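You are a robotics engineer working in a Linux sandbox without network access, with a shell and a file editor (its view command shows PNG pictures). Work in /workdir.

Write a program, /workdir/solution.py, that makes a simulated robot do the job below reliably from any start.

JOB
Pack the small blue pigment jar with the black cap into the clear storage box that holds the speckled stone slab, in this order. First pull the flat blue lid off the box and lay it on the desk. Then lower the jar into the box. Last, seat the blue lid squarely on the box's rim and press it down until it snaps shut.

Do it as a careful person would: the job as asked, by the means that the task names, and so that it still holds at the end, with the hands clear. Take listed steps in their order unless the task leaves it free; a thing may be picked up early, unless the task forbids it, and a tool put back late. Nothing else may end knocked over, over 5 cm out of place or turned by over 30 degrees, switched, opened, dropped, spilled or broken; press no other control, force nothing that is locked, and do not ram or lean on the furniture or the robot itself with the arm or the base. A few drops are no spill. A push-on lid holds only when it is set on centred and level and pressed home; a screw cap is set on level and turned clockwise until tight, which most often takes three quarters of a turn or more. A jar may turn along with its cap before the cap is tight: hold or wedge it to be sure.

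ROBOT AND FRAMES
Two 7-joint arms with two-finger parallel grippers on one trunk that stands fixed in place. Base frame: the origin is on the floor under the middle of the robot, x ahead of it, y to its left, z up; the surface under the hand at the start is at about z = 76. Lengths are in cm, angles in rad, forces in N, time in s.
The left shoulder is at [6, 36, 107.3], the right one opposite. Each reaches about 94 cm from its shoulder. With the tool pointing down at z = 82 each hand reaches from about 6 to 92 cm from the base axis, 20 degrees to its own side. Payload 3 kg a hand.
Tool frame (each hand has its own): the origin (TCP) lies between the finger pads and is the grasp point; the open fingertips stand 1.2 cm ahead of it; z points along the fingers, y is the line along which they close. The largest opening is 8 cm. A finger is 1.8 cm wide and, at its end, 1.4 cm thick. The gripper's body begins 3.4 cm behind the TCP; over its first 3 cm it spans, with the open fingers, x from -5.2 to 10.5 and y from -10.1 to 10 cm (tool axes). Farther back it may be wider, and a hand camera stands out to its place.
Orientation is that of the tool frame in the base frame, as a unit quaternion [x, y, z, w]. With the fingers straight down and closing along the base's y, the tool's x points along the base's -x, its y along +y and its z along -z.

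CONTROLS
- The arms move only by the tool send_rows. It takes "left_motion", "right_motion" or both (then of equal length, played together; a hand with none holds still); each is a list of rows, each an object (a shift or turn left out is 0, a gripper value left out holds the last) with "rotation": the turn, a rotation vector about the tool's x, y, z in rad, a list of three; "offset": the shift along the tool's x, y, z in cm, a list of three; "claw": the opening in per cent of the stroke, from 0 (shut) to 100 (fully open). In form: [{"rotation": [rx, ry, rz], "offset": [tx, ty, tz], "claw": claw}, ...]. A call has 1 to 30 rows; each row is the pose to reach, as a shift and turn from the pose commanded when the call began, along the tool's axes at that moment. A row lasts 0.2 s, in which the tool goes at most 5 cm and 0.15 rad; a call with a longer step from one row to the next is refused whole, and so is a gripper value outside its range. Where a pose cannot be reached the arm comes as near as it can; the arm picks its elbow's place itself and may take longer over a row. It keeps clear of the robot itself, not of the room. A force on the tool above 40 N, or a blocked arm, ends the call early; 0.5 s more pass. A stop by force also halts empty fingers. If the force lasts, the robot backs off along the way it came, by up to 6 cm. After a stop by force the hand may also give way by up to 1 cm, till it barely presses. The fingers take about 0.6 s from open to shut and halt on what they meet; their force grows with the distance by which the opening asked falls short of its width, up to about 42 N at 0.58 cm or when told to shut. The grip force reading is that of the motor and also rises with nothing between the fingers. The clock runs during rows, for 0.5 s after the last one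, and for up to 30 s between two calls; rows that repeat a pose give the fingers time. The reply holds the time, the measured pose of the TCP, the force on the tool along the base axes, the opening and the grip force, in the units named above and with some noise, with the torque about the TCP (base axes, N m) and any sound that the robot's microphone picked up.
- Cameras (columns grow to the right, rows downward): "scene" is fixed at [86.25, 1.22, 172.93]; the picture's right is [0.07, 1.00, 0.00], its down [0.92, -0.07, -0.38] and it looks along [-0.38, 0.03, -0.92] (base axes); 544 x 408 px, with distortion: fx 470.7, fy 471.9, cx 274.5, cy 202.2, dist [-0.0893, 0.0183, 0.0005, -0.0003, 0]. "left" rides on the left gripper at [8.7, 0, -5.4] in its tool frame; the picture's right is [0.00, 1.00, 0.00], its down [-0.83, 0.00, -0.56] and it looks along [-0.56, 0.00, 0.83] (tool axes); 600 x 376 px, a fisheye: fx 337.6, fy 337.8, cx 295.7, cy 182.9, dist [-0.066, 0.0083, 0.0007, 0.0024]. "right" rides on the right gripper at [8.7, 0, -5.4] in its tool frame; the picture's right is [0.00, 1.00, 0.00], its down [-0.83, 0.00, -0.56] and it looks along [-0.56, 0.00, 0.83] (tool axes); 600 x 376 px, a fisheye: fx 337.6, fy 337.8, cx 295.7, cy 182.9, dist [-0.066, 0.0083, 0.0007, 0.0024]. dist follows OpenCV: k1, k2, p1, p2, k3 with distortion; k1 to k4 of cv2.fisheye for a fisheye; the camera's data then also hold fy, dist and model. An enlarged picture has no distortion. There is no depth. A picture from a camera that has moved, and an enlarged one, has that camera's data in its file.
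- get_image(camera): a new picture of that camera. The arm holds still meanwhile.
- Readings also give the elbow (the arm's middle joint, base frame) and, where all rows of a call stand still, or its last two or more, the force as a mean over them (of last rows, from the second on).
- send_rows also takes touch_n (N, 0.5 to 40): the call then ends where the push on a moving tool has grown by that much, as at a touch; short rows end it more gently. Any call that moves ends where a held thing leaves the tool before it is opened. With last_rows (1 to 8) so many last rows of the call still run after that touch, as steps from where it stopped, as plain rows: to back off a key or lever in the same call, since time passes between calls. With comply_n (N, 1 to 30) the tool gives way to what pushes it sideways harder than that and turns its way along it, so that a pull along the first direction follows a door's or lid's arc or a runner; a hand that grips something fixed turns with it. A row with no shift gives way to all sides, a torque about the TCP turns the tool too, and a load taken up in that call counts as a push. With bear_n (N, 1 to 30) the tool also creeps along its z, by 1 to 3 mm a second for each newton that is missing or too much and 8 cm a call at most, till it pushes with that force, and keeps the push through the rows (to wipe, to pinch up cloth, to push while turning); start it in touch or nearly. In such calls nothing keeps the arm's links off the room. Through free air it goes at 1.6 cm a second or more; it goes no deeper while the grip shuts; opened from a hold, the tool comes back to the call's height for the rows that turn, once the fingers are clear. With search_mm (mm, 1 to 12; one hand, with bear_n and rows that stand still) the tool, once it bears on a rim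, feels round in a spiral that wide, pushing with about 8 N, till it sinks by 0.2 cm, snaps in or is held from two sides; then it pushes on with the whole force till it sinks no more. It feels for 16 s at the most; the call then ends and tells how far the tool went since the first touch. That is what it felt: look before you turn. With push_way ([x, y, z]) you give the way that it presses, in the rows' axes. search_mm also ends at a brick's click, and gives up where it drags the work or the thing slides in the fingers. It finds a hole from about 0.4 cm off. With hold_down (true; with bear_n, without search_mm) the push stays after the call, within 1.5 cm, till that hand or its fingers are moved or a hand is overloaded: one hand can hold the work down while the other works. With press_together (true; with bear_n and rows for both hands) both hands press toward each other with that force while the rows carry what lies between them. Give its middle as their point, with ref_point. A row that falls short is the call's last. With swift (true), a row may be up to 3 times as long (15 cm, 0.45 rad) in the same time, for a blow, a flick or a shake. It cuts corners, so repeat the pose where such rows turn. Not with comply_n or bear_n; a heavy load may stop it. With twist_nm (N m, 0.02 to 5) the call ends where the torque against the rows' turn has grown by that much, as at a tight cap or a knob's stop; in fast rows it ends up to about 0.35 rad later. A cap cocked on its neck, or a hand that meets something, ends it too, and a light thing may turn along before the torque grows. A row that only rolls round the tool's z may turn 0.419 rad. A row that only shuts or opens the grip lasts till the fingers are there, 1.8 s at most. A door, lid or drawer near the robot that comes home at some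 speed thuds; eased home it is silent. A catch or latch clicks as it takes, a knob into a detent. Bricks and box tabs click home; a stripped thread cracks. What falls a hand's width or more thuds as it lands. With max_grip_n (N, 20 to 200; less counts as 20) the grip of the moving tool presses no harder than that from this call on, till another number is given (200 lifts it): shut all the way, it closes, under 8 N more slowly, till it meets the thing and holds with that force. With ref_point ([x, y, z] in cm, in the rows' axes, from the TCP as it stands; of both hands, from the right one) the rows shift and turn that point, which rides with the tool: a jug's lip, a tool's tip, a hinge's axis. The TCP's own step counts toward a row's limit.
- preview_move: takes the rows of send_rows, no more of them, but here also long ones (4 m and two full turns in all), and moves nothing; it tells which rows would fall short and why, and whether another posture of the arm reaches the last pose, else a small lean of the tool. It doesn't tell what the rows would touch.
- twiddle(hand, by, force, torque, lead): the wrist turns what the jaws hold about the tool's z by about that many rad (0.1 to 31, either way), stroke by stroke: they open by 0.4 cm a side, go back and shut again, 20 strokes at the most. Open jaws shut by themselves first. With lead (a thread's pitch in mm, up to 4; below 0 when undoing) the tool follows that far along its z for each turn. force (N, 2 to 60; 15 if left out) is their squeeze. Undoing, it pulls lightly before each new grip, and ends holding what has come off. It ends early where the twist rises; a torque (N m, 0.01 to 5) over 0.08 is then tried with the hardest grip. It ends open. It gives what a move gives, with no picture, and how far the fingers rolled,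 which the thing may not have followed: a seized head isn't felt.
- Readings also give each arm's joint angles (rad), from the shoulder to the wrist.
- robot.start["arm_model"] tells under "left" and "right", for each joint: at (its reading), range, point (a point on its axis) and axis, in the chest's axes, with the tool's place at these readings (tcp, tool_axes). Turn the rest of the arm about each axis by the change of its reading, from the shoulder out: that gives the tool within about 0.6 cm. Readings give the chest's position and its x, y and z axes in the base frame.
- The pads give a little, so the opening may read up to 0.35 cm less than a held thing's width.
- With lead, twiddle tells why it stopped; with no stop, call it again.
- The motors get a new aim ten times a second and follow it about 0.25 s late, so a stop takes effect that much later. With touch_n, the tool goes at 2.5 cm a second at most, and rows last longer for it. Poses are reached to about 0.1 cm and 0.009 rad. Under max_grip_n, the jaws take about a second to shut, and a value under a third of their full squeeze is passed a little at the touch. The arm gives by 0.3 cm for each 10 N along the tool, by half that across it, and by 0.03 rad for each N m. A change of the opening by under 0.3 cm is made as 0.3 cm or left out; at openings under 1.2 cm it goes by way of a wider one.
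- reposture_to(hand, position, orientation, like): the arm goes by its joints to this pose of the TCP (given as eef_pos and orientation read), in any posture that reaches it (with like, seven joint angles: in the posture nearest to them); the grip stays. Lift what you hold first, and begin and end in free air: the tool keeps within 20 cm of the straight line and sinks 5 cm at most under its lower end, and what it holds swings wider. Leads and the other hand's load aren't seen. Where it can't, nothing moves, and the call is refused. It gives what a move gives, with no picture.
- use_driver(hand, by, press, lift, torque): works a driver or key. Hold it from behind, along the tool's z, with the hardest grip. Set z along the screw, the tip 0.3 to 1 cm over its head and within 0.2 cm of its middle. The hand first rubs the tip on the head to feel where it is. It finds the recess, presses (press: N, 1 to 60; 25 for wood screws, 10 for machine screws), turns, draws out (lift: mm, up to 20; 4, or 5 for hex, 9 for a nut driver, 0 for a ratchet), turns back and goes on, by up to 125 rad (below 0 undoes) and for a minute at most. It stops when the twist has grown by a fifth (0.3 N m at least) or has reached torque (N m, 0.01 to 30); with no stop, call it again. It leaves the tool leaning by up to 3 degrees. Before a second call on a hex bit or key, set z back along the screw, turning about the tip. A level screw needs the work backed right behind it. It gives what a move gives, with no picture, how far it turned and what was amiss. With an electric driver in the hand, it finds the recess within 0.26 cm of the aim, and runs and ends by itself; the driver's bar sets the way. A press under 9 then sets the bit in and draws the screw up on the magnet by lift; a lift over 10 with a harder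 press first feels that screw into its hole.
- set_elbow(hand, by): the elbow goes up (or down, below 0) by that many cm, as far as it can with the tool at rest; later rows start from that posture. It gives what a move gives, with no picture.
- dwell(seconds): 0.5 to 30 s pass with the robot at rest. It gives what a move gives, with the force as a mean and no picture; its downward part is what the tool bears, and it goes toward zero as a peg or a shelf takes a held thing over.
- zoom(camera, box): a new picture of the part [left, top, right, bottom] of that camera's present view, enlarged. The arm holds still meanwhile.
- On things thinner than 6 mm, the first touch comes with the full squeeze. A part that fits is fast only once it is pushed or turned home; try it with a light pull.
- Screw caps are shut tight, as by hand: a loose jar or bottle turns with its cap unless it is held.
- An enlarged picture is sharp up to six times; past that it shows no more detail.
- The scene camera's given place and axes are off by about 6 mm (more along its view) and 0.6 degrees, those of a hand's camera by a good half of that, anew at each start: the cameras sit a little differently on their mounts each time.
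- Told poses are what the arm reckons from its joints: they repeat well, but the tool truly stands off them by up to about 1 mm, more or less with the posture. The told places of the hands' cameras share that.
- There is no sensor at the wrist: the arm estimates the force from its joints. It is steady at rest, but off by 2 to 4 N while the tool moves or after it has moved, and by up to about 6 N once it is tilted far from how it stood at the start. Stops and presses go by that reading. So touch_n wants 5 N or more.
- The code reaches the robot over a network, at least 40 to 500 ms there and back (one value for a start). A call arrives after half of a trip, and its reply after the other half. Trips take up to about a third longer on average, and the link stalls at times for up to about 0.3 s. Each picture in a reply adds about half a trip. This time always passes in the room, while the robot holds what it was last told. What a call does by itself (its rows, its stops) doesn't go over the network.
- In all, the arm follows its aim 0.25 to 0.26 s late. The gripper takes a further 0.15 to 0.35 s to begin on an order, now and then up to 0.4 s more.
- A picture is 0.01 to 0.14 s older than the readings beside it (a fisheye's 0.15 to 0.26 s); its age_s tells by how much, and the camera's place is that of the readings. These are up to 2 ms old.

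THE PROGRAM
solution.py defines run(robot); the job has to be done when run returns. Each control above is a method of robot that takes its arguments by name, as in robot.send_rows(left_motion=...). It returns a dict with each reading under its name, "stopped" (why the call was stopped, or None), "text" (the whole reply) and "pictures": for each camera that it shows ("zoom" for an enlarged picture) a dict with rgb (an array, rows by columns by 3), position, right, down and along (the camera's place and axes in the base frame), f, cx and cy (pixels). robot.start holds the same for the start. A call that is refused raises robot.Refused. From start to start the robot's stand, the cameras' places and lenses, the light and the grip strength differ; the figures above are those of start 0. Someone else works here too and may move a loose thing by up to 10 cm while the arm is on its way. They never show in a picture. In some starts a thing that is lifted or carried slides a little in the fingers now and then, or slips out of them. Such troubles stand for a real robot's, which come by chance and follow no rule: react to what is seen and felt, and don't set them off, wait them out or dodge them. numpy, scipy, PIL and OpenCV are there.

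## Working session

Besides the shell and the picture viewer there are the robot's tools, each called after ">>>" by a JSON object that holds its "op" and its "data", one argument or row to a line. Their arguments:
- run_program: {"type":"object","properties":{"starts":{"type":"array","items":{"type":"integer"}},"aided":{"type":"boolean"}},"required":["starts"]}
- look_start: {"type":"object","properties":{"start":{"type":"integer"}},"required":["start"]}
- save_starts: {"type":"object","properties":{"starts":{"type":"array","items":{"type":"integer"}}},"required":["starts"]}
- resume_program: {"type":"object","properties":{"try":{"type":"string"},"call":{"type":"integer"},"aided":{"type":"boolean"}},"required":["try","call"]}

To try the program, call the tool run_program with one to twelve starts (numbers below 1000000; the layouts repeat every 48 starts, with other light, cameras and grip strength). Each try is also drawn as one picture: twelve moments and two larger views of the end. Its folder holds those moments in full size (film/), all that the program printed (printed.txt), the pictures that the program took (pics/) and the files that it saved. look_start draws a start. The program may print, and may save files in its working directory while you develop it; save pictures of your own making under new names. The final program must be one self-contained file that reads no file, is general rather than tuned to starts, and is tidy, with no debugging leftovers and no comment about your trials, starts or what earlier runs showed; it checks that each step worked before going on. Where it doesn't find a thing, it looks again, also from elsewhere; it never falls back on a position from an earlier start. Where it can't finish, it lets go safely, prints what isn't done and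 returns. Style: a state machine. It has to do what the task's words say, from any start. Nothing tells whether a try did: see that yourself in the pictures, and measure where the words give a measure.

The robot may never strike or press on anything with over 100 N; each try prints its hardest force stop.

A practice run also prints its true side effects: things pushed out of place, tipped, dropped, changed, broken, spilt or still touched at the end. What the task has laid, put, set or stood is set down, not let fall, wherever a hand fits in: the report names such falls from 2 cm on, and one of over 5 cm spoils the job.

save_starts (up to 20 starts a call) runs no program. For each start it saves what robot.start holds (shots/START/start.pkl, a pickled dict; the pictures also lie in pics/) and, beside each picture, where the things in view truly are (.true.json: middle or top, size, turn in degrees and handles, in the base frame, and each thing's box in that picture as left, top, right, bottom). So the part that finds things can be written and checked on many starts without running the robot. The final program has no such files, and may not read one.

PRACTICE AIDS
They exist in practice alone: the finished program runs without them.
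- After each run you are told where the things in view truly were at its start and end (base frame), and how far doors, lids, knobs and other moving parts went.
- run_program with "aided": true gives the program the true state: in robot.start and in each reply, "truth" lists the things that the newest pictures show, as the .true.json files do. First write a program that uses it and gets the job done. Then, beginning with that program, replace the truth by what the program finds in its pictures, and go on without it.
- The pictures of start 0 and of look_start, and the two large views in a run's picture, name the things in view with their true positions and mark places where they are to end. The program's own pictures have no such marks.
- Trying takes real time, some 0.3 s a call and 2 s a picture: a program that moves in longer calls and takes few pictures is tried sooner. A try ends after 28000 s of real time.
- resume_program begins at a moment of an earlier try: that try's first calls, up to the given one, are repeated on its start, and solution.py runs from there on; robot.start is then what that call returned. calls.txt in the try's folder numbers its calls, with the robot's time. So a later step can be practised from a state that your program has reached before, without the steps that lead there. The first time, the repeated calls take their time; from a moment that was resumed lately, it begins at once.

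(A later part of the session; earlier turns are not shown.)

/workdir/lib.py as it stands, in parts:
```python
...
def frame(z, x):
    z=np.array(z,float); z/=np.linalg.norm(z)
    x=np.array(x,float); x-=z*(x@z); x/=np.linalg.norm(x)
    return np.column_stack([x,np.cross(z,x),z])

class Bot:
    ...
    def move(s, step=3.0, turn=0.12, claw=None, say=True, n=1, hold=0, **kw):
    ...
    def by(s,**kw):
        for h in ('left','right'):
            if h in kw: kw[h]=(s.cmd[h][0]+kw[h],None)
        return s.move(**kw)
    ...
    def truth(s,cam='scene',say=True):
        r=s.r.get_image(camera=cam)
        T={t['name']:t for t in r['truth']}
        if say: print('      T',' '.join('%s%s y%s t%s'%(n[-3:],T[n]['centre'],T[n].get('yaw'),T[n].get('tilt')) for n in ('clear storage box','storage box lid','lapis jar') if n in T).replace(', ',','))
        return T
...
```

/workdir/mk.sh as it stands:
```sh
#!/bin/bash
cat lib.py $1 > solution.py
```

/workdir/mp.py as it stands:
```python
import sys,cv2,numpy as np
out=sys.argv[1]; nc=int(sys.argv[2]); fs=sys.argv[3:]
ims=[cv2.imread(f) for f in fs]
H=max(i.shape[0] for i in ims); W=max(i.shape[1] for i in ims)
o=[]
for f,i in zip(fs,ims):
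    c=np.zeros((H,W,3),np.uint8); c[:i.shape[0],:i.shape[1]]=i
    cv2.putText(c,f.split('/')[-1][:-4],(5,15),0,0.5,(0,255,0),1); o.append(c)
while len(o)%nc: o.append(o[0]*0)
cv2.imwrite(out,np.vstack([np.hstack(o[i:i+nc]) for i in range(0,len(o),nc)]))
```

```bash
cd /workdir; cat $(ls -d runs/* | tail -1)/printed.txt | cut -c1-330 | head -24
```

```text
[ 0.         -0.08715574 -0.9961947 ] [ 0.          0.08715574 -0.9961947 ]
[0.187, 0.274, 0.037, 2.124, 0.972, 0.843, 1.082] [-0.082, 0.482, 0.119, 2.065, 1.597, 1.4, 0.407]
t30.6  L [62.59,12.28,94.89] F[1.7,0.5,0.8] M[0.14,0.26,-0.12] g7.99 R [62.6,-12.29,94.85] F[1.5,0.1,0.3] M[0.36,0.1,0.07] g7.99
t32.3  L [62.57,11.77,88.8] F[-0.3,-0.3,-0.1] M[0.2,0.0,-0.09] g7.99 R [62.62,-11.76,88.86] F[0.2,-1.1,-0.4] M[0.18,0.12,-0.01] g7.99
t34.5  L [62.68,10.26,88.73] F[0.3,12.6,0.1] M[0.2,0.12,-0.21] g7.99 R [62.75,-10.23,88.77] F[0.3,-13.1,0.2] M[0.12,0.14,0.34] g7.99
t37.0  L [62.7,10.27,91.32] F[1.1,11.8,-1.1] M[0.46,0.2,-0.22] g7.99 R [62.76,-10.25,91.26] F[-0.1,-13.7,-1.6] M[0.05,0.02,0.39] g7.99
      T box[65.1,0.0,81.6] y-90.0 t0 lid[65.1,0.0,89.7] y-90.0 t0 jar[68.0,25.0,79.7] y-90.0 t0
t42.6  L [62.3,-20.59,91.23] F[1.2,11.0,0.7] M[0.3,0.16,-0.55] g7.99 R [62.08,-41.04,91.42] F[-0.2,-11.3,-0.8] M[-0.06,0.14,0.52] g7.99
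      T box[65.1,0.0,81.6] y-90.0 t0 lid[64.5,-30.9,89.5] y-91.0 t1 jar[68.0,25.0,79.7] y-90.0 t0
t46.5  L [62.08,-21.15,78.55] F[-1.2,-1.4,2.0] M[0.1,-0.1,-0.13] g7.99 R [62.21,-40.53,78.66] F[1.3,-0.8,3.2] M[0.17,0.19,0.12] g7.99
      T box[65.1,0.0,81.6] y-90.0 t0 lid[64.5,-31.4,76.7] y-89.0 t0 jar[68.0,25.0,79.7] y-90.0 t0
[0.686, 1.229, 0.188, 0.869, -0.131, 0.991, -0.759] [-0.131, 0.541, 0.042, 2.14, 0.147, 0.471, -1.798]
t49.1  L [62.25,-21.18,78.43] F[-7.2,7.3,17.3] M[0.21,-0.47,-0.08] g7.92 R [62.28,-40.55,78.64] F[-4.6,-2.3,25.5] M[0.11,0.52,0.09] g7.99
      T box[65.1,0.0,81.6] y-90.0 t0 lid[64.6,-31.4,76.7] y-89.0 t0 jar[68.0,25.0,79.7] y-90.0 t0
t50.9  L [62.12,-20.26,77.33] F[0.3,-0.4,0.8] M[0.2,0.06,-0.07] g7.99 R [62.46,-41.31,78.63] F[1.4,-0.8,0.5] M[0.06,0.27,0.01] g7.99
    >> ['stopped in row 5 (left hand): the force on the tool passed its limit at 40 N (the readings are from after the stop); the commanded pose is now the measured one']
      T box[65.1,0.0,81.6] y-90.0 t0 lid[64.9,-32.2,76.7] y-89.0 t0 jar[68.0,25.0,79.7] y-90.0 t0
t53.3  L [62.02,-20.05,95.4] F[0.1,-0.2,0.7] M[0.15,0.08,-0.06] g7.99 R [62.09,-41.62,95.4] F[0.9,-0.7,-1.1] M[0.12,0.1,0.05] g7.99
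      T box[65.1,0.0,81.6] y-90.0 t0 lid[64.9,-32.2,76.7] y-89.0 t0 jar[68.0,25.0,79.7] y-90.0 t0
t57.7  L [68.0,24.92,95.46] F[-0.6,0.2,0.9] M[0.14,-0.02,-0.1] g7.99 R [54.97,-34.98,104.95] F[1.8,-1.5,0.0] M[0.24,0.15,0.01] g7.99
      T box[65.1,0.0,81.6] y-90.0 t0 lid[64.9,-32.2,76.7] y-89.0 t0 jar[68.0,25.0,79.7] y-90.0 t0
t59.2  L [68.03,24.95,88.53] F[-0.2,-0.3,0.8] M[0.18,0.18,-0.06] g7.99 R [54.97,-35.01,104.96] F[1.5,-1.5,0.3] M[0.28,0.15,0.01] g7.99
t61.7  L [68.04,24.96,82.9] F[0.5,-1.5,1.2] M[0.32,0.2,0.03] g7.99 R [54.98,-35.01,104.95] F[1.7,-1.5,0.0] M[0.29,0.23,0.0] g7.99
t64.7  L [68.03,24.97,82.92] F[0.5,-1.5,1.3] M[0.3,0.19,0.04] g5.21 R [54.98,-35.01,104.95] F[1.7,-1.5,0.0] M[0.3,0.23,-0.01] g7.99
```

```bash
cd /workdir; cat > e13.py <<'E'

def rot(ax,deg): return Rot.from_euler(ax,deg,degrees=True).as_matrix()
def run(robot):
    b=Bot(robot)
    c=np.array([65.1,0,88.1])
    tip=np.array([-0.9,0,1.2])
    def clamp(c,push,dx=-2.5,t=0):
        RL=rot('x',-t)@frame([0,0,-1],[0,1,0]); RR=rot('x',t)@frame([0,0,-1],[0,-1,0])
        return dict(left=(c+[dx,9.3-push,-0.55]-RL@tip,RL),right=(c+[dx,-9.3+push,-0.55]-RR@tip,RR))
    b.by(left=[0,3,8],right=[0,-3,10],claw=100,say=False)
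    b.move(left=(c+[-2.5,18,14],frame([0,-0.3,-1],[-1,0,0])),right=(c+[-2.5,-18,14],frame([0,0.3,-1],[-1,0,0])),say=False)
    b.move(**clamp(c+[0,0,6],-2),say=False)
    for t,dx in ((0,0),(0,-2.5),(-3,-2.5),(2,-2.5),(5,0)):
        print('tilt',t,dx)
        b.move(**clamp(c,-1.5,dx,t),hold=3)
        b.move(**clamp(c,0.6,dx,t),step=0.4,hold=2,say=False)
        b.move(**clamp(c+[0,0,1.5],0.6,dx,t),step=0.4,hold=4); b.truth('right')
        b.move(**clamp(c+[0,0,1.5],0.6,dx,t),hold=20,say=False); T=b.truth('right')
        z=T['storage box lid']['centre'][2]
        b.move(**clamp(c+[0,0,1.5-(z-88.1)],0.6,dx,t),step=0.3,hold=2,say=False)
        b.move(**clamp(c+[0,0,1.5-(z-88.1)],-1.5,dx,t),step=0.5,say=False);  T=b.truth('right')
E
./mk.sh e13.py
```

```text
(no output)
```

>>> {"op": "resume_program", "data": {
  "try": "runs/014_start0",
  "call": 16,
  "aided": true
}}

```text
start 0: the program ran to its end; ended at 108 s after 48 calls; force stops 0; side effects: none; picture: runs/016_start0/film.png
truly, at the start (base frame, cm): clear storage box middle [65.0, 0.0, 81.6], turned -90.0 degrees; lapis jar middle [68.0, 25.0, 79.7], turned -90.0 degrees; storage box lid middle [65.0, 0.0, 87.9], turned -90.0 degrees; ink slab middle [65.0, 0.0, 77.0], turned 0.0 degrees
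truly, at the end (base frame, cm): clear storage box middle [65.2, 0.0, 81.6], turned -90.0 degrees; lapis jar middle [68.0, 25.0, 79.7], turned -90.0 degrees; storage box lid middle [65.2, 0.0, 88.1], turned -90.0 degrees; ink slab middle [65.2, 0.0, 77.0], turned 0.0 degrees; certificate middle [83.2, 13.0, 76.0], turned -92.0 degrees; leaflet middle [83.2, -4.0, 76.0], its own corners [[78.0, 3.5, 76.0], [77.9, -11.5, 76.0], [88.4, -11.5, 76.0], [88.4, 3.5, 76.0]], 100% lying open; padded envelope middle [83.4, -22.0, 76.4], turned -87.0 degrees; price list middle [83.2, 30.0, 76.0], its own corners [[77.7, 37.3, 76.0], [78.2, 22.3, 76.0], [88.7, 22.7, 76.0], [88.2, 37.7, 76.0]], 100% lying open; tare key middle [92.3, 16.5, 78.9], slid to -0.0 (shut 0.0, open 0.3); letter scale switch middle [92.1, 28.3, 79.3], slid to 0.0 (shut 0.0, open 1.4); ink pad middle [83.0, -37.0, 76.7], turned -90.0 degrees; hole punch lever middle [99.6, 3.0, 82.6], turned to -0.0 degrees (shut 0.0, open 20.0); hole punch middle [99.3, 3.0, 78.5], turned -90.0 degrees; letter scale middle [101.1, 22.0, 78.7], turned -90.0 degrees; adder plus key middle [93.9, 37.5, 79.5], slid to -0.0 (shut 0.0, open 0.3); rubber stamp middle [81.0, -48.0, 79.7], turned -90.0 degrees
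truly, parts that move: tare key slides from 0 (shut) to 3 (open) mm: -0 at the start, -0 to -0 on the way, -0 at the end; letter scale switch slides from 0 (shut) to 14 (open) mm: 0 at the start, 0 to 0 on the way, 0 at the end; hole punch lever turns from 0 (shut) to 20 (open) degrees: -0 at the start, -0 to -0 on the way, -0 at the end; adder plus key slides from 0 (shut) to 3 (open) mm: -0 at the start, -0 to -0 on the way, -0 at the end
0 jar[68.0,25.0,79.7] y-90.0 t0
      T box[65.1,0.0,81.6] y-90.0 t0 lid[65.2,0.0,89.5] y-90.0 t0 jar[68.0,25.0,79.7] y-90.0 t0
      T box[65.1,0.0,81.6] y-90.0 t0 lid[65.1,0.0,88.1] y-90.0 t0 jar[68.0,25.0,79.7] y-90.0 t0
tilt 0 -2.5
t48.0  L [62.58,11.75,88.7] F[-0.5,-0.8,1.1] M[0.27,0.0,-0.09] g7.99 R [62.65,-11.72,88.77] F[0.2,-1.1,-0.4] M[0.18,-0.03,0.13] g7.99
t52.5  L [62.75,10.23,90.08] F[-0.5,12.5,0.9] M[0.08,0.1,-0.27] g7.99 R [62.75,-10.14,90.12] F[1.5,-12.7,-2.0] M[0.04,0.21,0.19] g7.99
      T box[65.1,0.0,81.6] y-90.0 t0 lid[65.3,0.0,89.5] y-90.0 t0 jar[68.0,25.0,79.7] y-90.0 t0
      T box[65.1,0.0,81.6] y-90.0 t0 lid[65.3,0.0,89.5] y-90.0 t0 jar[68.0,25.0,79.7] y-90.0 t0
      T box[65.2,0.0,81.6] y-90.0 t0 lid[65.2,0.0,88.1] y-90.0 t0 jar[68.0,25.0,79.7] y-90.0 t0
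tilt -3 -2.5
t63.5  L [62.61,11.65,88.78] F[-0.9,0.3,1.3] M[0.08,0.02,-0.05] g7.99 R [62.62,-11.64,88.79] F[0.3,0.0,0.4] M[0.06,0.03,0.02] g7.99
t68.1  L [62.71,10.18,90.08] F[-1.0,13.6,-0.1] M[0.08,-0.19,-0.22] g7.99 R [62.74,-10.17,90.16] F[-0.5,-14.5,-1.8] M[0.23,0.16,0.06] g7.99
      T box[65.2,0.0,81.6] y-90.0 t0 lid[65.3,0.0,89.5] y-90.0 t0 jar[68.0,25.0,79.7] y-90.0 t0
      T box[65.2,0.0,81.6] y-90.0 t0 lid[65.3,0.0,89.5] y-90.0 t0 jar[68.0,25.0,79.7] y-90.0 t0
      T box[65.2,0.0,81.6] y-90.0 t0 lid[65.2,0.0,88.1] y-90.0 t0 jar[68.0,25.0,79.7] y-90.0 t0
tilt 2 -2.5
t79.0  L [62.59,11.79,88.71] F[-0.6,-0.7,0.8] M[0.16,0.03,0.04] g7.99 R [62.7,-11.76,88.7] F[1.0,-0.5,-0.5] M[0.14,0.22,0.11] g7.99
t83.6  L [62.69,10.18,90.06] F[-0.7,10.0,0.5] M[0.18,0.01,-0.11] g7.99 R [62.77,-10.19,90.09] F[0.6,-11.7,-2.1] M[0.08,0.09,0.16] g7.99
      T box[65.2,0.0,81.6] y-90.0 t0 lid[65.3,0.0,89.5] y-90.0 t0 jar[68.0,25.0,79.7] y-90.0 t0
      T box[65.2,0.0,81.6] y-90.0 t0 lid[65.3,0.0,89.5] y-90.0 t0 jar[68.0,25.0,79.7] y-90.0 t0
      T box[65.2,0.0,81.6] y-90.0 t0 lid[65.2,0.0,88.1] y-90.0 t0 jar[68.0,25.0,79.7] y-90.0 t0
tilt 5 0
t94.6  L [65.13,11.82,88.58] F[0.1,-0.1,0.4] M[0.03,0.21,-0.06] g7.99 R [65.17,-11.8,88.67] F[0.5,-1.2,0.2] M[0.12,0.37,0.09] g7.99
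t99.1  L [65.19,10.29,90.05] F[-1.3,10.8,-0.5] M[0.21,0.01,-0.28] g7.99 R [65.22,-10.26,90.15] F[1.2,-12.0,-1.7] M[0.07,0.21,-0.06] g7.99
      T box[65.2,0.0,81.6] y-90.0 t0 lid[65.3,0.0,88.5] y-90.0 t0 jar[68.0,25.0,79.7] y-90.0 t0
      T box[65.2,0.0,81.6] y-90.0 t0 lid[65.3,0.0,88.5] y-90.0 t0 jar[68.0,25.0,79.7] y-90.0 t0
      T box[65.2,0.0,81.6] y-90.0 t0 lid[65.2,0.0,88.1] y-90.0 t0 jar[68.0,25.0,79.7] y-90.0 t0
```

```bash
cd /workdir; cat $(ls -d runs/* | tail -1)/printed.txt | cut -c1-330 | head -14;  python mp.py pics/a.png 2 $(ls runs/015_start0/pics/*zoom.png) $(ls runs/015_start0/pics/*left.png | tail -4)
```

```text
tilt 0 0
t32.5  L [65.02,11.64,88.69] F[-0.8,0.4,1.2] M[0.08,-0.02,0.01] g7.99 R [65.15,-11.66,88.77] F[-0.2,-1.4,-0.3] M[0.24,0.14,0.0] g7.99
t37.0  L [65.22,10.21,90.14] F[0.6,11.3,0.5] M[0.16,0.08,-0.19] g7.99 R [65.26,-10.14,90.17] F[-0.2,-12.8,-1.2] M[0.14,0.19,0.26] g7.99
      T box[65.1,0.0,81.6] y-90.0 t0 lid[65.2,0.0,89.5] y-90.0 t0 jar[68.0,25.0,79.7] y-90.0 t0
      T box[65.1,0.0,81.6] y-90.0 t0 lid[65.2,0.0,89.5] y-90.0 t0 jar[68.0,25.0,79.7] y-90.0 t0
      T box[65.1,0.0,81.6] y-90.0 t0 lid[65.1,0.0,88.1] y-90.0 t0 jar[68.0,25.0,79.7] y-90.0 t0
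tilt 0 -2.5
t48.0  L [62.58,11.75,88.7] F[-0.5,-0.8,1.1] M[0.27,0.0,-0.09] g7.99 R [62.65,-11.72,88.77] F[0.2,-1.1,-0.4] M[0.18,-0.03,0.13] g7.99
t52.5  L [62.75,10.23,90.08] F[-0.5,12.5,0.9] M[0.08,0.1,-0.27] g7.99 R [62.75,-10.14,90.12] F[1.5,-12.7,-2.0] M[0.04,0.21,0.19] g7.99
      T box[65.1,0.0,81.6] y-90.0 t0 lid[65.3,0.0,89.5] y-90.0 t0 jar[68.0,25.0,79.7] y-90.0 t0
      T box[65.1,0.0,81.6] y-90.0 t0 lid[65.3,0.0,89.5] y-90.0 t0 jar[68.0,25.0,79.7] y-90.0 t0
      T box[65.2,0.0,81.6] y-90.0 t0 lid[65.2,0.0,88.1] y-90.0 t0 jar[68.0,25.0,79.7] y-90.0 t0
tilt -3 -2.5
t63.5  L [62.61,11.65,88.78] F[-0.9,0.3,1.3] M[0.08,0.02,-0.05] g7.99 R [62.62,-11.64,88.79] F[0.3,0.0,0.4] M[0.06,0.03,0.02] g7.99
```

View /workdir/pics/a.png

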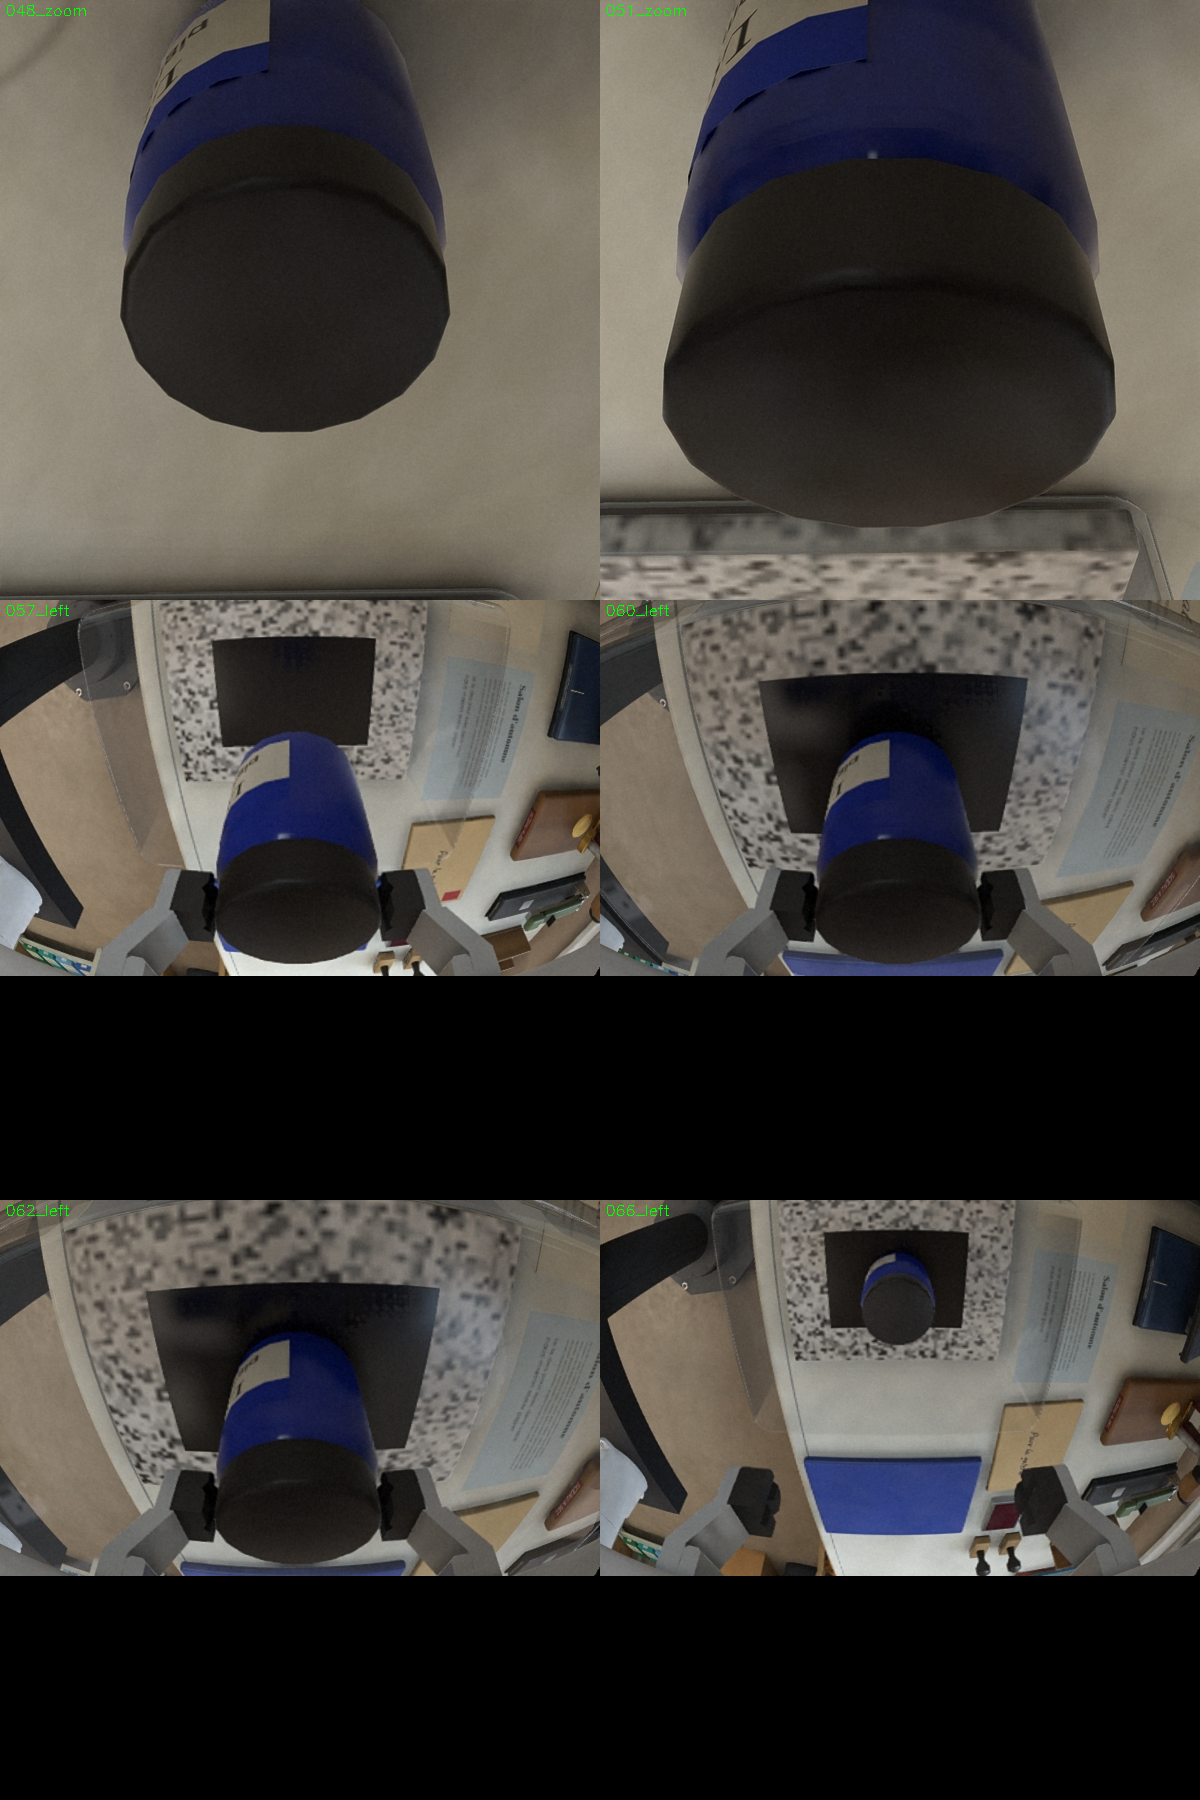

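```bash
cd /workdir; cat > e14.py <<'E'

def rot(ax,deg): return Rot.from_euler(ax,deg,degrees=True).as_matrix()
def run(robot):
    b=Bot(robot)
    c=np.array([65.1,0,88.1])
    tip=np.array([-0.9,0,1.2])
    def clamp(c,push,dx=-5,t=-1):
        RL=rot('x',-t)@frame([0,0,-1],[0,1,0]); RR=rot('x',t)@frame([0,0,-1],[0,-1,0])
        return dict(left=(c+[dx,9.3-push,-0.55]-RL@tip,RL),right=(c+[dx,-9.3+push,-0.55]-RR@tip,RR))
    b.by(left=[0,3,8],right=[0,-3,10],claw=100,say=False)
    b.move(left=(c+[-2.5,18,14],frame([0,-0.3,-1],[-1,0,0])),right=(c+[-2.5,-18,14],frame([0,0.3,-1],[-1,0,0])),say=False)
    b.move(**clamp(c+[0,0,6],-2),say=False)
    cur=c.copy()
    for off in ([0.9,0,0],[0.6,0,0],[0.4,0,0],[0.25,0,0],[0,0,0]):
        print('off',off)
        b.move(**clamp(cur,-1.5),say=False)
        b.move(**clamp(cur,0.6),step=0.4,hold=2,say=False)
        b.move(**clamp(cur+[0,0,1.5],0.6),step=0.4,say=False)
        b.move(**clamp(c+off+[0,0,1.5],0.6),step=0.4,say=False)
        b.move(**clamp(c+off,0.6),step=0.3,hold=2,say=False)
        b.move(**clamp(c+off,-1.5),step=0.5,say=False);  T=b.truth('right')
        b.move(**clamp(c+[0,0,5],-12),say=False)
        b.move(right=(c+[0,0,5],None),say=False)
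        b.move(right=(c+[0,0,2.1],None),say=False)
        done=False
        for dz in (0.4,0.7,1.0,1.25):
            b.move(right=(c+[0,0,1.9-dz],None),step=0.15,hold=2)
            if 'heard' in b.last['text']: done=True; break
        T=b.truth('right')
        b.move(right=(c+[0,0,5],None),say=False)
        T=b.truth('right'); cur=np.array(T['storage box lid']['centre'])
        if done: break
        b.move(**clamp(c+[0,0,5],-2),say=False)
E
./mk.sh e14.py
```

```text
(no output)
```

>>> {"op": "resume_program", "data": {
  "try": "runs/014_start0",
  "call": 16,
  "aided": true
}}

```text
start 0: the program ran to its end; ended at 129 s after 71 calls; force stops 0; side effects: none; picture: runs/017_start0/film.png
truly, at the start (base frame, cm): clear storage box middle [65.0, 0.0, 81.6], turned -90.0 degrees; lapis jar middle [68.0, 25.0, 79.7], turned -90.0 degrees; storage box lid middle [65.0, 0.0, 87.9], turned -90.0 degrees; ink slab middle [65.0, 0.0, 77.0], turned 0.0 degrees
truly, at the end (base frame, cm): lapis jar middle [68.0, 25.0, 79.7], turned -90.0 degrees; storage box lid middle [65.5, 0.0, 87.9], turned -90.0 degrees; leaflet middle [83.2, -4.0, 76.0], its own corners [[78.0, 3.5, 76.0], [77.9, -11.5, 76.0], [88.4, -11.5, 76.0], [88.4, 3.5, 76.0]], 100% lying open; certificate middle [83.2, 13.0, 76.0], turned -92.0 degrees; price list middle [83.2, 30.0, 76.0], its own corners [[77.7, 37.3, 76.0], [78.2, 22.3, 76.0], [88.7, 22.7, 76.0], [88.2, 37.7, 76.0]], 100% lying open; padded envelope middle [83.4, -22.0, 76.4], turned -87.0 degrees; tare key middle [92.3, 16.5, 78.9], slid to -0.0 (shut 0.0, open 0.3); letter scale switch middle [92.1, 28.3, 79.3], slid to 0.0 (shut 0.0, open 1.4); hole punch lever middle [99.6, 3.0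, 82.6], turned to -0.0 degrees (shut 0.0, open 20.0); blunt pencil middle [78.5, 49.8, 76.4], turned 1.0 degrees; hole punch middle [99.3, 3.0, 78.5], turned -90.0 degrees; blunt pencil middle [80.5, 49.8, 76.4], turned 1.0 degrees; blunt pencil middle [82.5, 49.8, 76.4], turned 0.0 degrees; adder plus key middle [93.9, 37.5, 79.5], slid to -0.0 (shut 0.0, open 0.3); adder equals key middle [93.9, 40.5, 79.5], slid to -0.0 (shut 0.0, open 0.3); adder zero key middle [94.0, 43.5, 79.5], slid to -0.0 (shut 0.0, open 0.3)
truly, parts that move: tare key slides from 0 (shut) to 3 (open) mm: -0 at the start, -0 to -0 on the way, -0 at the end; letter scale switch slides from 0 (shut) to 14 (open) mm: 0 at the start, 0 to 0 on the way, 0 at the end; hole punch lever turns from 0 (shut) to 20 (open) degrees: -0 at the start, -0 to -0 on the way, -0 at the end; adder plus key slides from 0 (shut) to 3 (open) mm: -0 at the start, -0 to -0 on the way, -0 at the end; adder equals key slides from 0 (shut) to 3 (open) mm: -0 at the start, -0 to -0 on the way, -0 at the end; adder zero key slides from 0 (shut) to 3 (open) mm: -0 at the start, -0 to -0 on the way, -0 at the end
.3,15.0] M[0.27,0.27,0.15] g7.99
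t52.8  L [60.08,22.21,93.68] F[-0.7,1.3,0.2] M[-0.01,0.07,-0.11] g7.99 R [65.25,0.08,89.81] F[-2.6,-3.9,19.8] M[0.32,0.32,0.15] g7.99
      T box[65.1,0.0,81.6] y-90.0 t0 lid[66.0,0.1,87.9] y-90.0 t0 jar[68.0,25.0,79.7] y-90.0 t0
      T box[65.1,0.0,81.6] y-90.0 t0 lid[66.0,0.1,87.9] y-90.0 t0 jar[68.0,25.0,79.7] y-90.0 t0
off [0.6, 0, 0]
      T box[65.1,0.0,81.6] y-90.0 t0 lid[65.7,0.0,87.9] y-90.0 t0 jar[68.0,25.0,79.7] y-90.0 t0
t75.4  L [60.14,22.17,93.73] F[-0.3,0.5,0.9] M[-0.05,0.05,0.02] g7.99 R [65.16,-0.05,89.83] F[-0.8,-1.4,5.6] M[0.15,0.19,0.13] g7.99
t76.9  L [60.14,22.17,93.74] F[-0.2,0.4,1.1] M[-0.04,0.06,0.02] g7.99 R [65.17,-0.04,89.82] F[-1.9,-2.2,9.3] M[0.15,0.25,0.12] g7.99
t78.4  L [60.12,22.17,93.74] F[-0.3,0.4,1.0] M[-0.04,0.05,0.02] g7.99 R [65.24,-0.0,89.82] F[-3.2,-3.0,14.1] M[0.14,0.31,0.14] g7.99
t79.8  L [60.12,22.17,93.75] F[-0.3,0.5,1.0] M[-0.05,0.05,0.02] g7.99 R [65.25,0.01,89.81] F[-1.9,-2.2,18.5] M[0.21,0.4,0.12] g7.99
      T box[65.1,0.1,81.6] y-90.0 t0 lid[65.8,0.1,87.9] y-90.0 t0 jar[68.0,25.0,79.7] y-90.0 t0
      T box[65.1,0.1,81.6] y-90.0 t0 lid[65.8,0.1,87.9] y-90.0 t0 jar[68.0,25.0,79.7] y-90.0 t0
off [0.4, 0, 0]
      T box[65.1,0.1,81.6] y-90.0 t0 lid[65.5,0.0,87.9] y-90.0 t0 jar[68.0,25.0,79.7] y-90.0 t0
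t102.6  L [60.12,22.16,93.7] F[0.0,-0.1,1.0] M[-0.04,0.15,-0.12] g7.99 R [65.21,0.06,89.83] F[-1.0,-1.5,6.0] M[0.28,0.35,0.06] g7.99
t104.1  L [60.11,22.15,93.71] F[-0.1,-0.1,1.0] M[-0.04,0.13,-0.12] g7.99 R [65.22,0.06,89.82] F[-2.2,-2.3,9.6] M[0.28,0.38,0.05] g7.99
t105.6  L [60.09,22.15,93.72] F[-0.1,0.0,0.9] M[-0.05,0.14,-0.11] g7.99 R [65.25,0.09,89.82] F[-3.7,-3.5,14.8] M[0.34,0.48,0.04] g7.99
t107.1  L [60.09,22.15,93.72] F[-0.1,-0.1,1.0] M[-0.03,0.15,-0.11] g7.99 R [65.26,0.09,89.81] F[-2.3,-2.4,19.0] M[0.39,0.58,0.04] g7.99
      T box[65.2,0.1,81.6] y-90.0 t0 lid[65.5,0.1,87.9] y-90.0 t0 jar[68.0,25.0,79.7] y-90.0 t0
      T box[65.2,0.1,81.6] y-90.0 t0 lid[65.5,0.1,87.9] y-90.0 t0 jar[68.0,25.0,79.7] y-90.0 t0
off [0.25, 0, 0]
      T box[65.2,0.1,81.6] y-90.0 t0 lid[65.4,-0.1,88.1] y-90.0 t0 jar[68.0,25.0,79.7] y-90.0 t0
t127.0  L [60.08,22.12,93.67] F[-0.5,-0.7,0.0] M[0.16,0.04,-0.07] g7.99 R [65.18,0.04,89.84] F[-1.1,-1.7,6.3] M[0.23,0.19,0.12] g7.99
    >> ['heard: snap']
      T box[65.2,0.1,81.6] y-90.0 t0 lid[65.5,0.0,87.9] y-90.0 t0 jar[68.0,25.0,79.7] y-90.0 t0
      T box[65.2,0.1,81.6] y-90.0 t0 lid[65.5,0.0,87.9] y-90.0 t0 jar[68.0,25.0,79.7] y-90.0 t0
```

```bash
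cd /workdir; cat $(ls -d runs/* | tail -1)/printed.txt | sed 's/ L .* R / R /' | cut -c1-230 | head -24
```

```text
off [0.9, 0, 0]
      T box[65.1,0.0,81.6] y-90.0 t0 lid[65.9,0.0,87.9] y-90.0 t0 jar[68.0,25.0,79.7] y-90.0 t0
t48.4  R [65.21,0.04,89.83] F[-0.3,-2.1,4.7] M[0.25,0.09,0.12] g7.99
t49.9  R [65.22,0.05,89.82] F[-2.4,-3.6,10.3] M[0.26,0.16,0.13] g7.99
t51.3  R [65.24,0.07,89.82] F[-1.3,-4.3,15.0] M[0.27,0.27,0.15] g7.99
t52.8  R [65.25,0.08,89.81] F[-2.6,-3.9,19.8] M[0.32,0.32,0.15] g7.99
      T box[65.1,0.0,81.6] y-90.0 t0 lid[66.0,0.1,87.9] y-90.0 t0 jar[68.0,25.0,79.7] y-90.0 t0
      T box[65.1,0.0,81.6] y-90.0 t0 lid[66.0,0.1,87.9] y-90.0 t0 jar[68.0,25.0,79.7] y-90.0 t0
off [0.6, 0, 0]
      T box[65.1,0.0,81.6] y-90.0 t0 lid[65.7,0.0,87.9] y-90.0 t0 jar[68.0,25.0,79.7] y-90.0 t0
t75.4  R [65.16,-0.05,89.83] F[-0.8,-1.4,5.6] M[0.15,0.19,0.13] g7.99
t76.9  R [65.17,-0.04,89.82] F[-1.9,-2.2,9.3] M[0.15,0.25,0.12] g7.99
t78.4  R [65.24,-0.0,89.82] F[-3.2,-3.0,14.1] M[0.14,0.31,0.14] g7.99
t79.8  R [65.25,0.01,89.81] F[-1.9,-2.2,18.5] M[0.21,0.4,0.12] g7.99
      T box[65.1,0.1,81.6] y-90.0 t0 lid[65.8,0.1,87.9] y-90.0 t0 jar[68.0,25.0,79.7] y-90.0 t0
      T box[65.1,0.1,81.6] y-90.0 t0 lid[65.8,0.1,87.9] y-90.0 t0 jar[68.0,25.0,79.7] y-90.0 t0
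off [0.4, 0, 0]
      T box[65.1,0.1,81.6] y-90.0 t0 lid[65.5,0.0,87.9] y-90.0 t0 jar[68.0,25.0,79.7] y-90.0 t0
t102.6  R [65.21,0.06,89.83] F[-1.0,-1.5,6.0] M[0.28,0.35,0.06] g7.99
t104.1  R [65.22,0.06,89.82] F[-2.2,-2.3,9.6] M[0.28,0.38,0.05] g7.99
t105.6  R [65.25,0.09,89.82] F[-3.7,-3.5,14.8] M[0.34,0.48,0.04] g7.99
t107.1  R [65.26,0.09,89.81] F[-2.3,-2.4,19.0] M[0.39,0.58,0.04] g7.99
      T box[65.2,0.1,81.6] y-90.0 t0 lid[65.5,0.1,87.9] y-90.0 t0 jar[68.0,25.0,79.7] y-90.0 t0
      T box[65.2,0.1,81.6] y-90.0 t0 lid[65.5,0.1,87.9] y-90.0 t0 jar[68.0,25.0,79.7] y-90.0 t0
```

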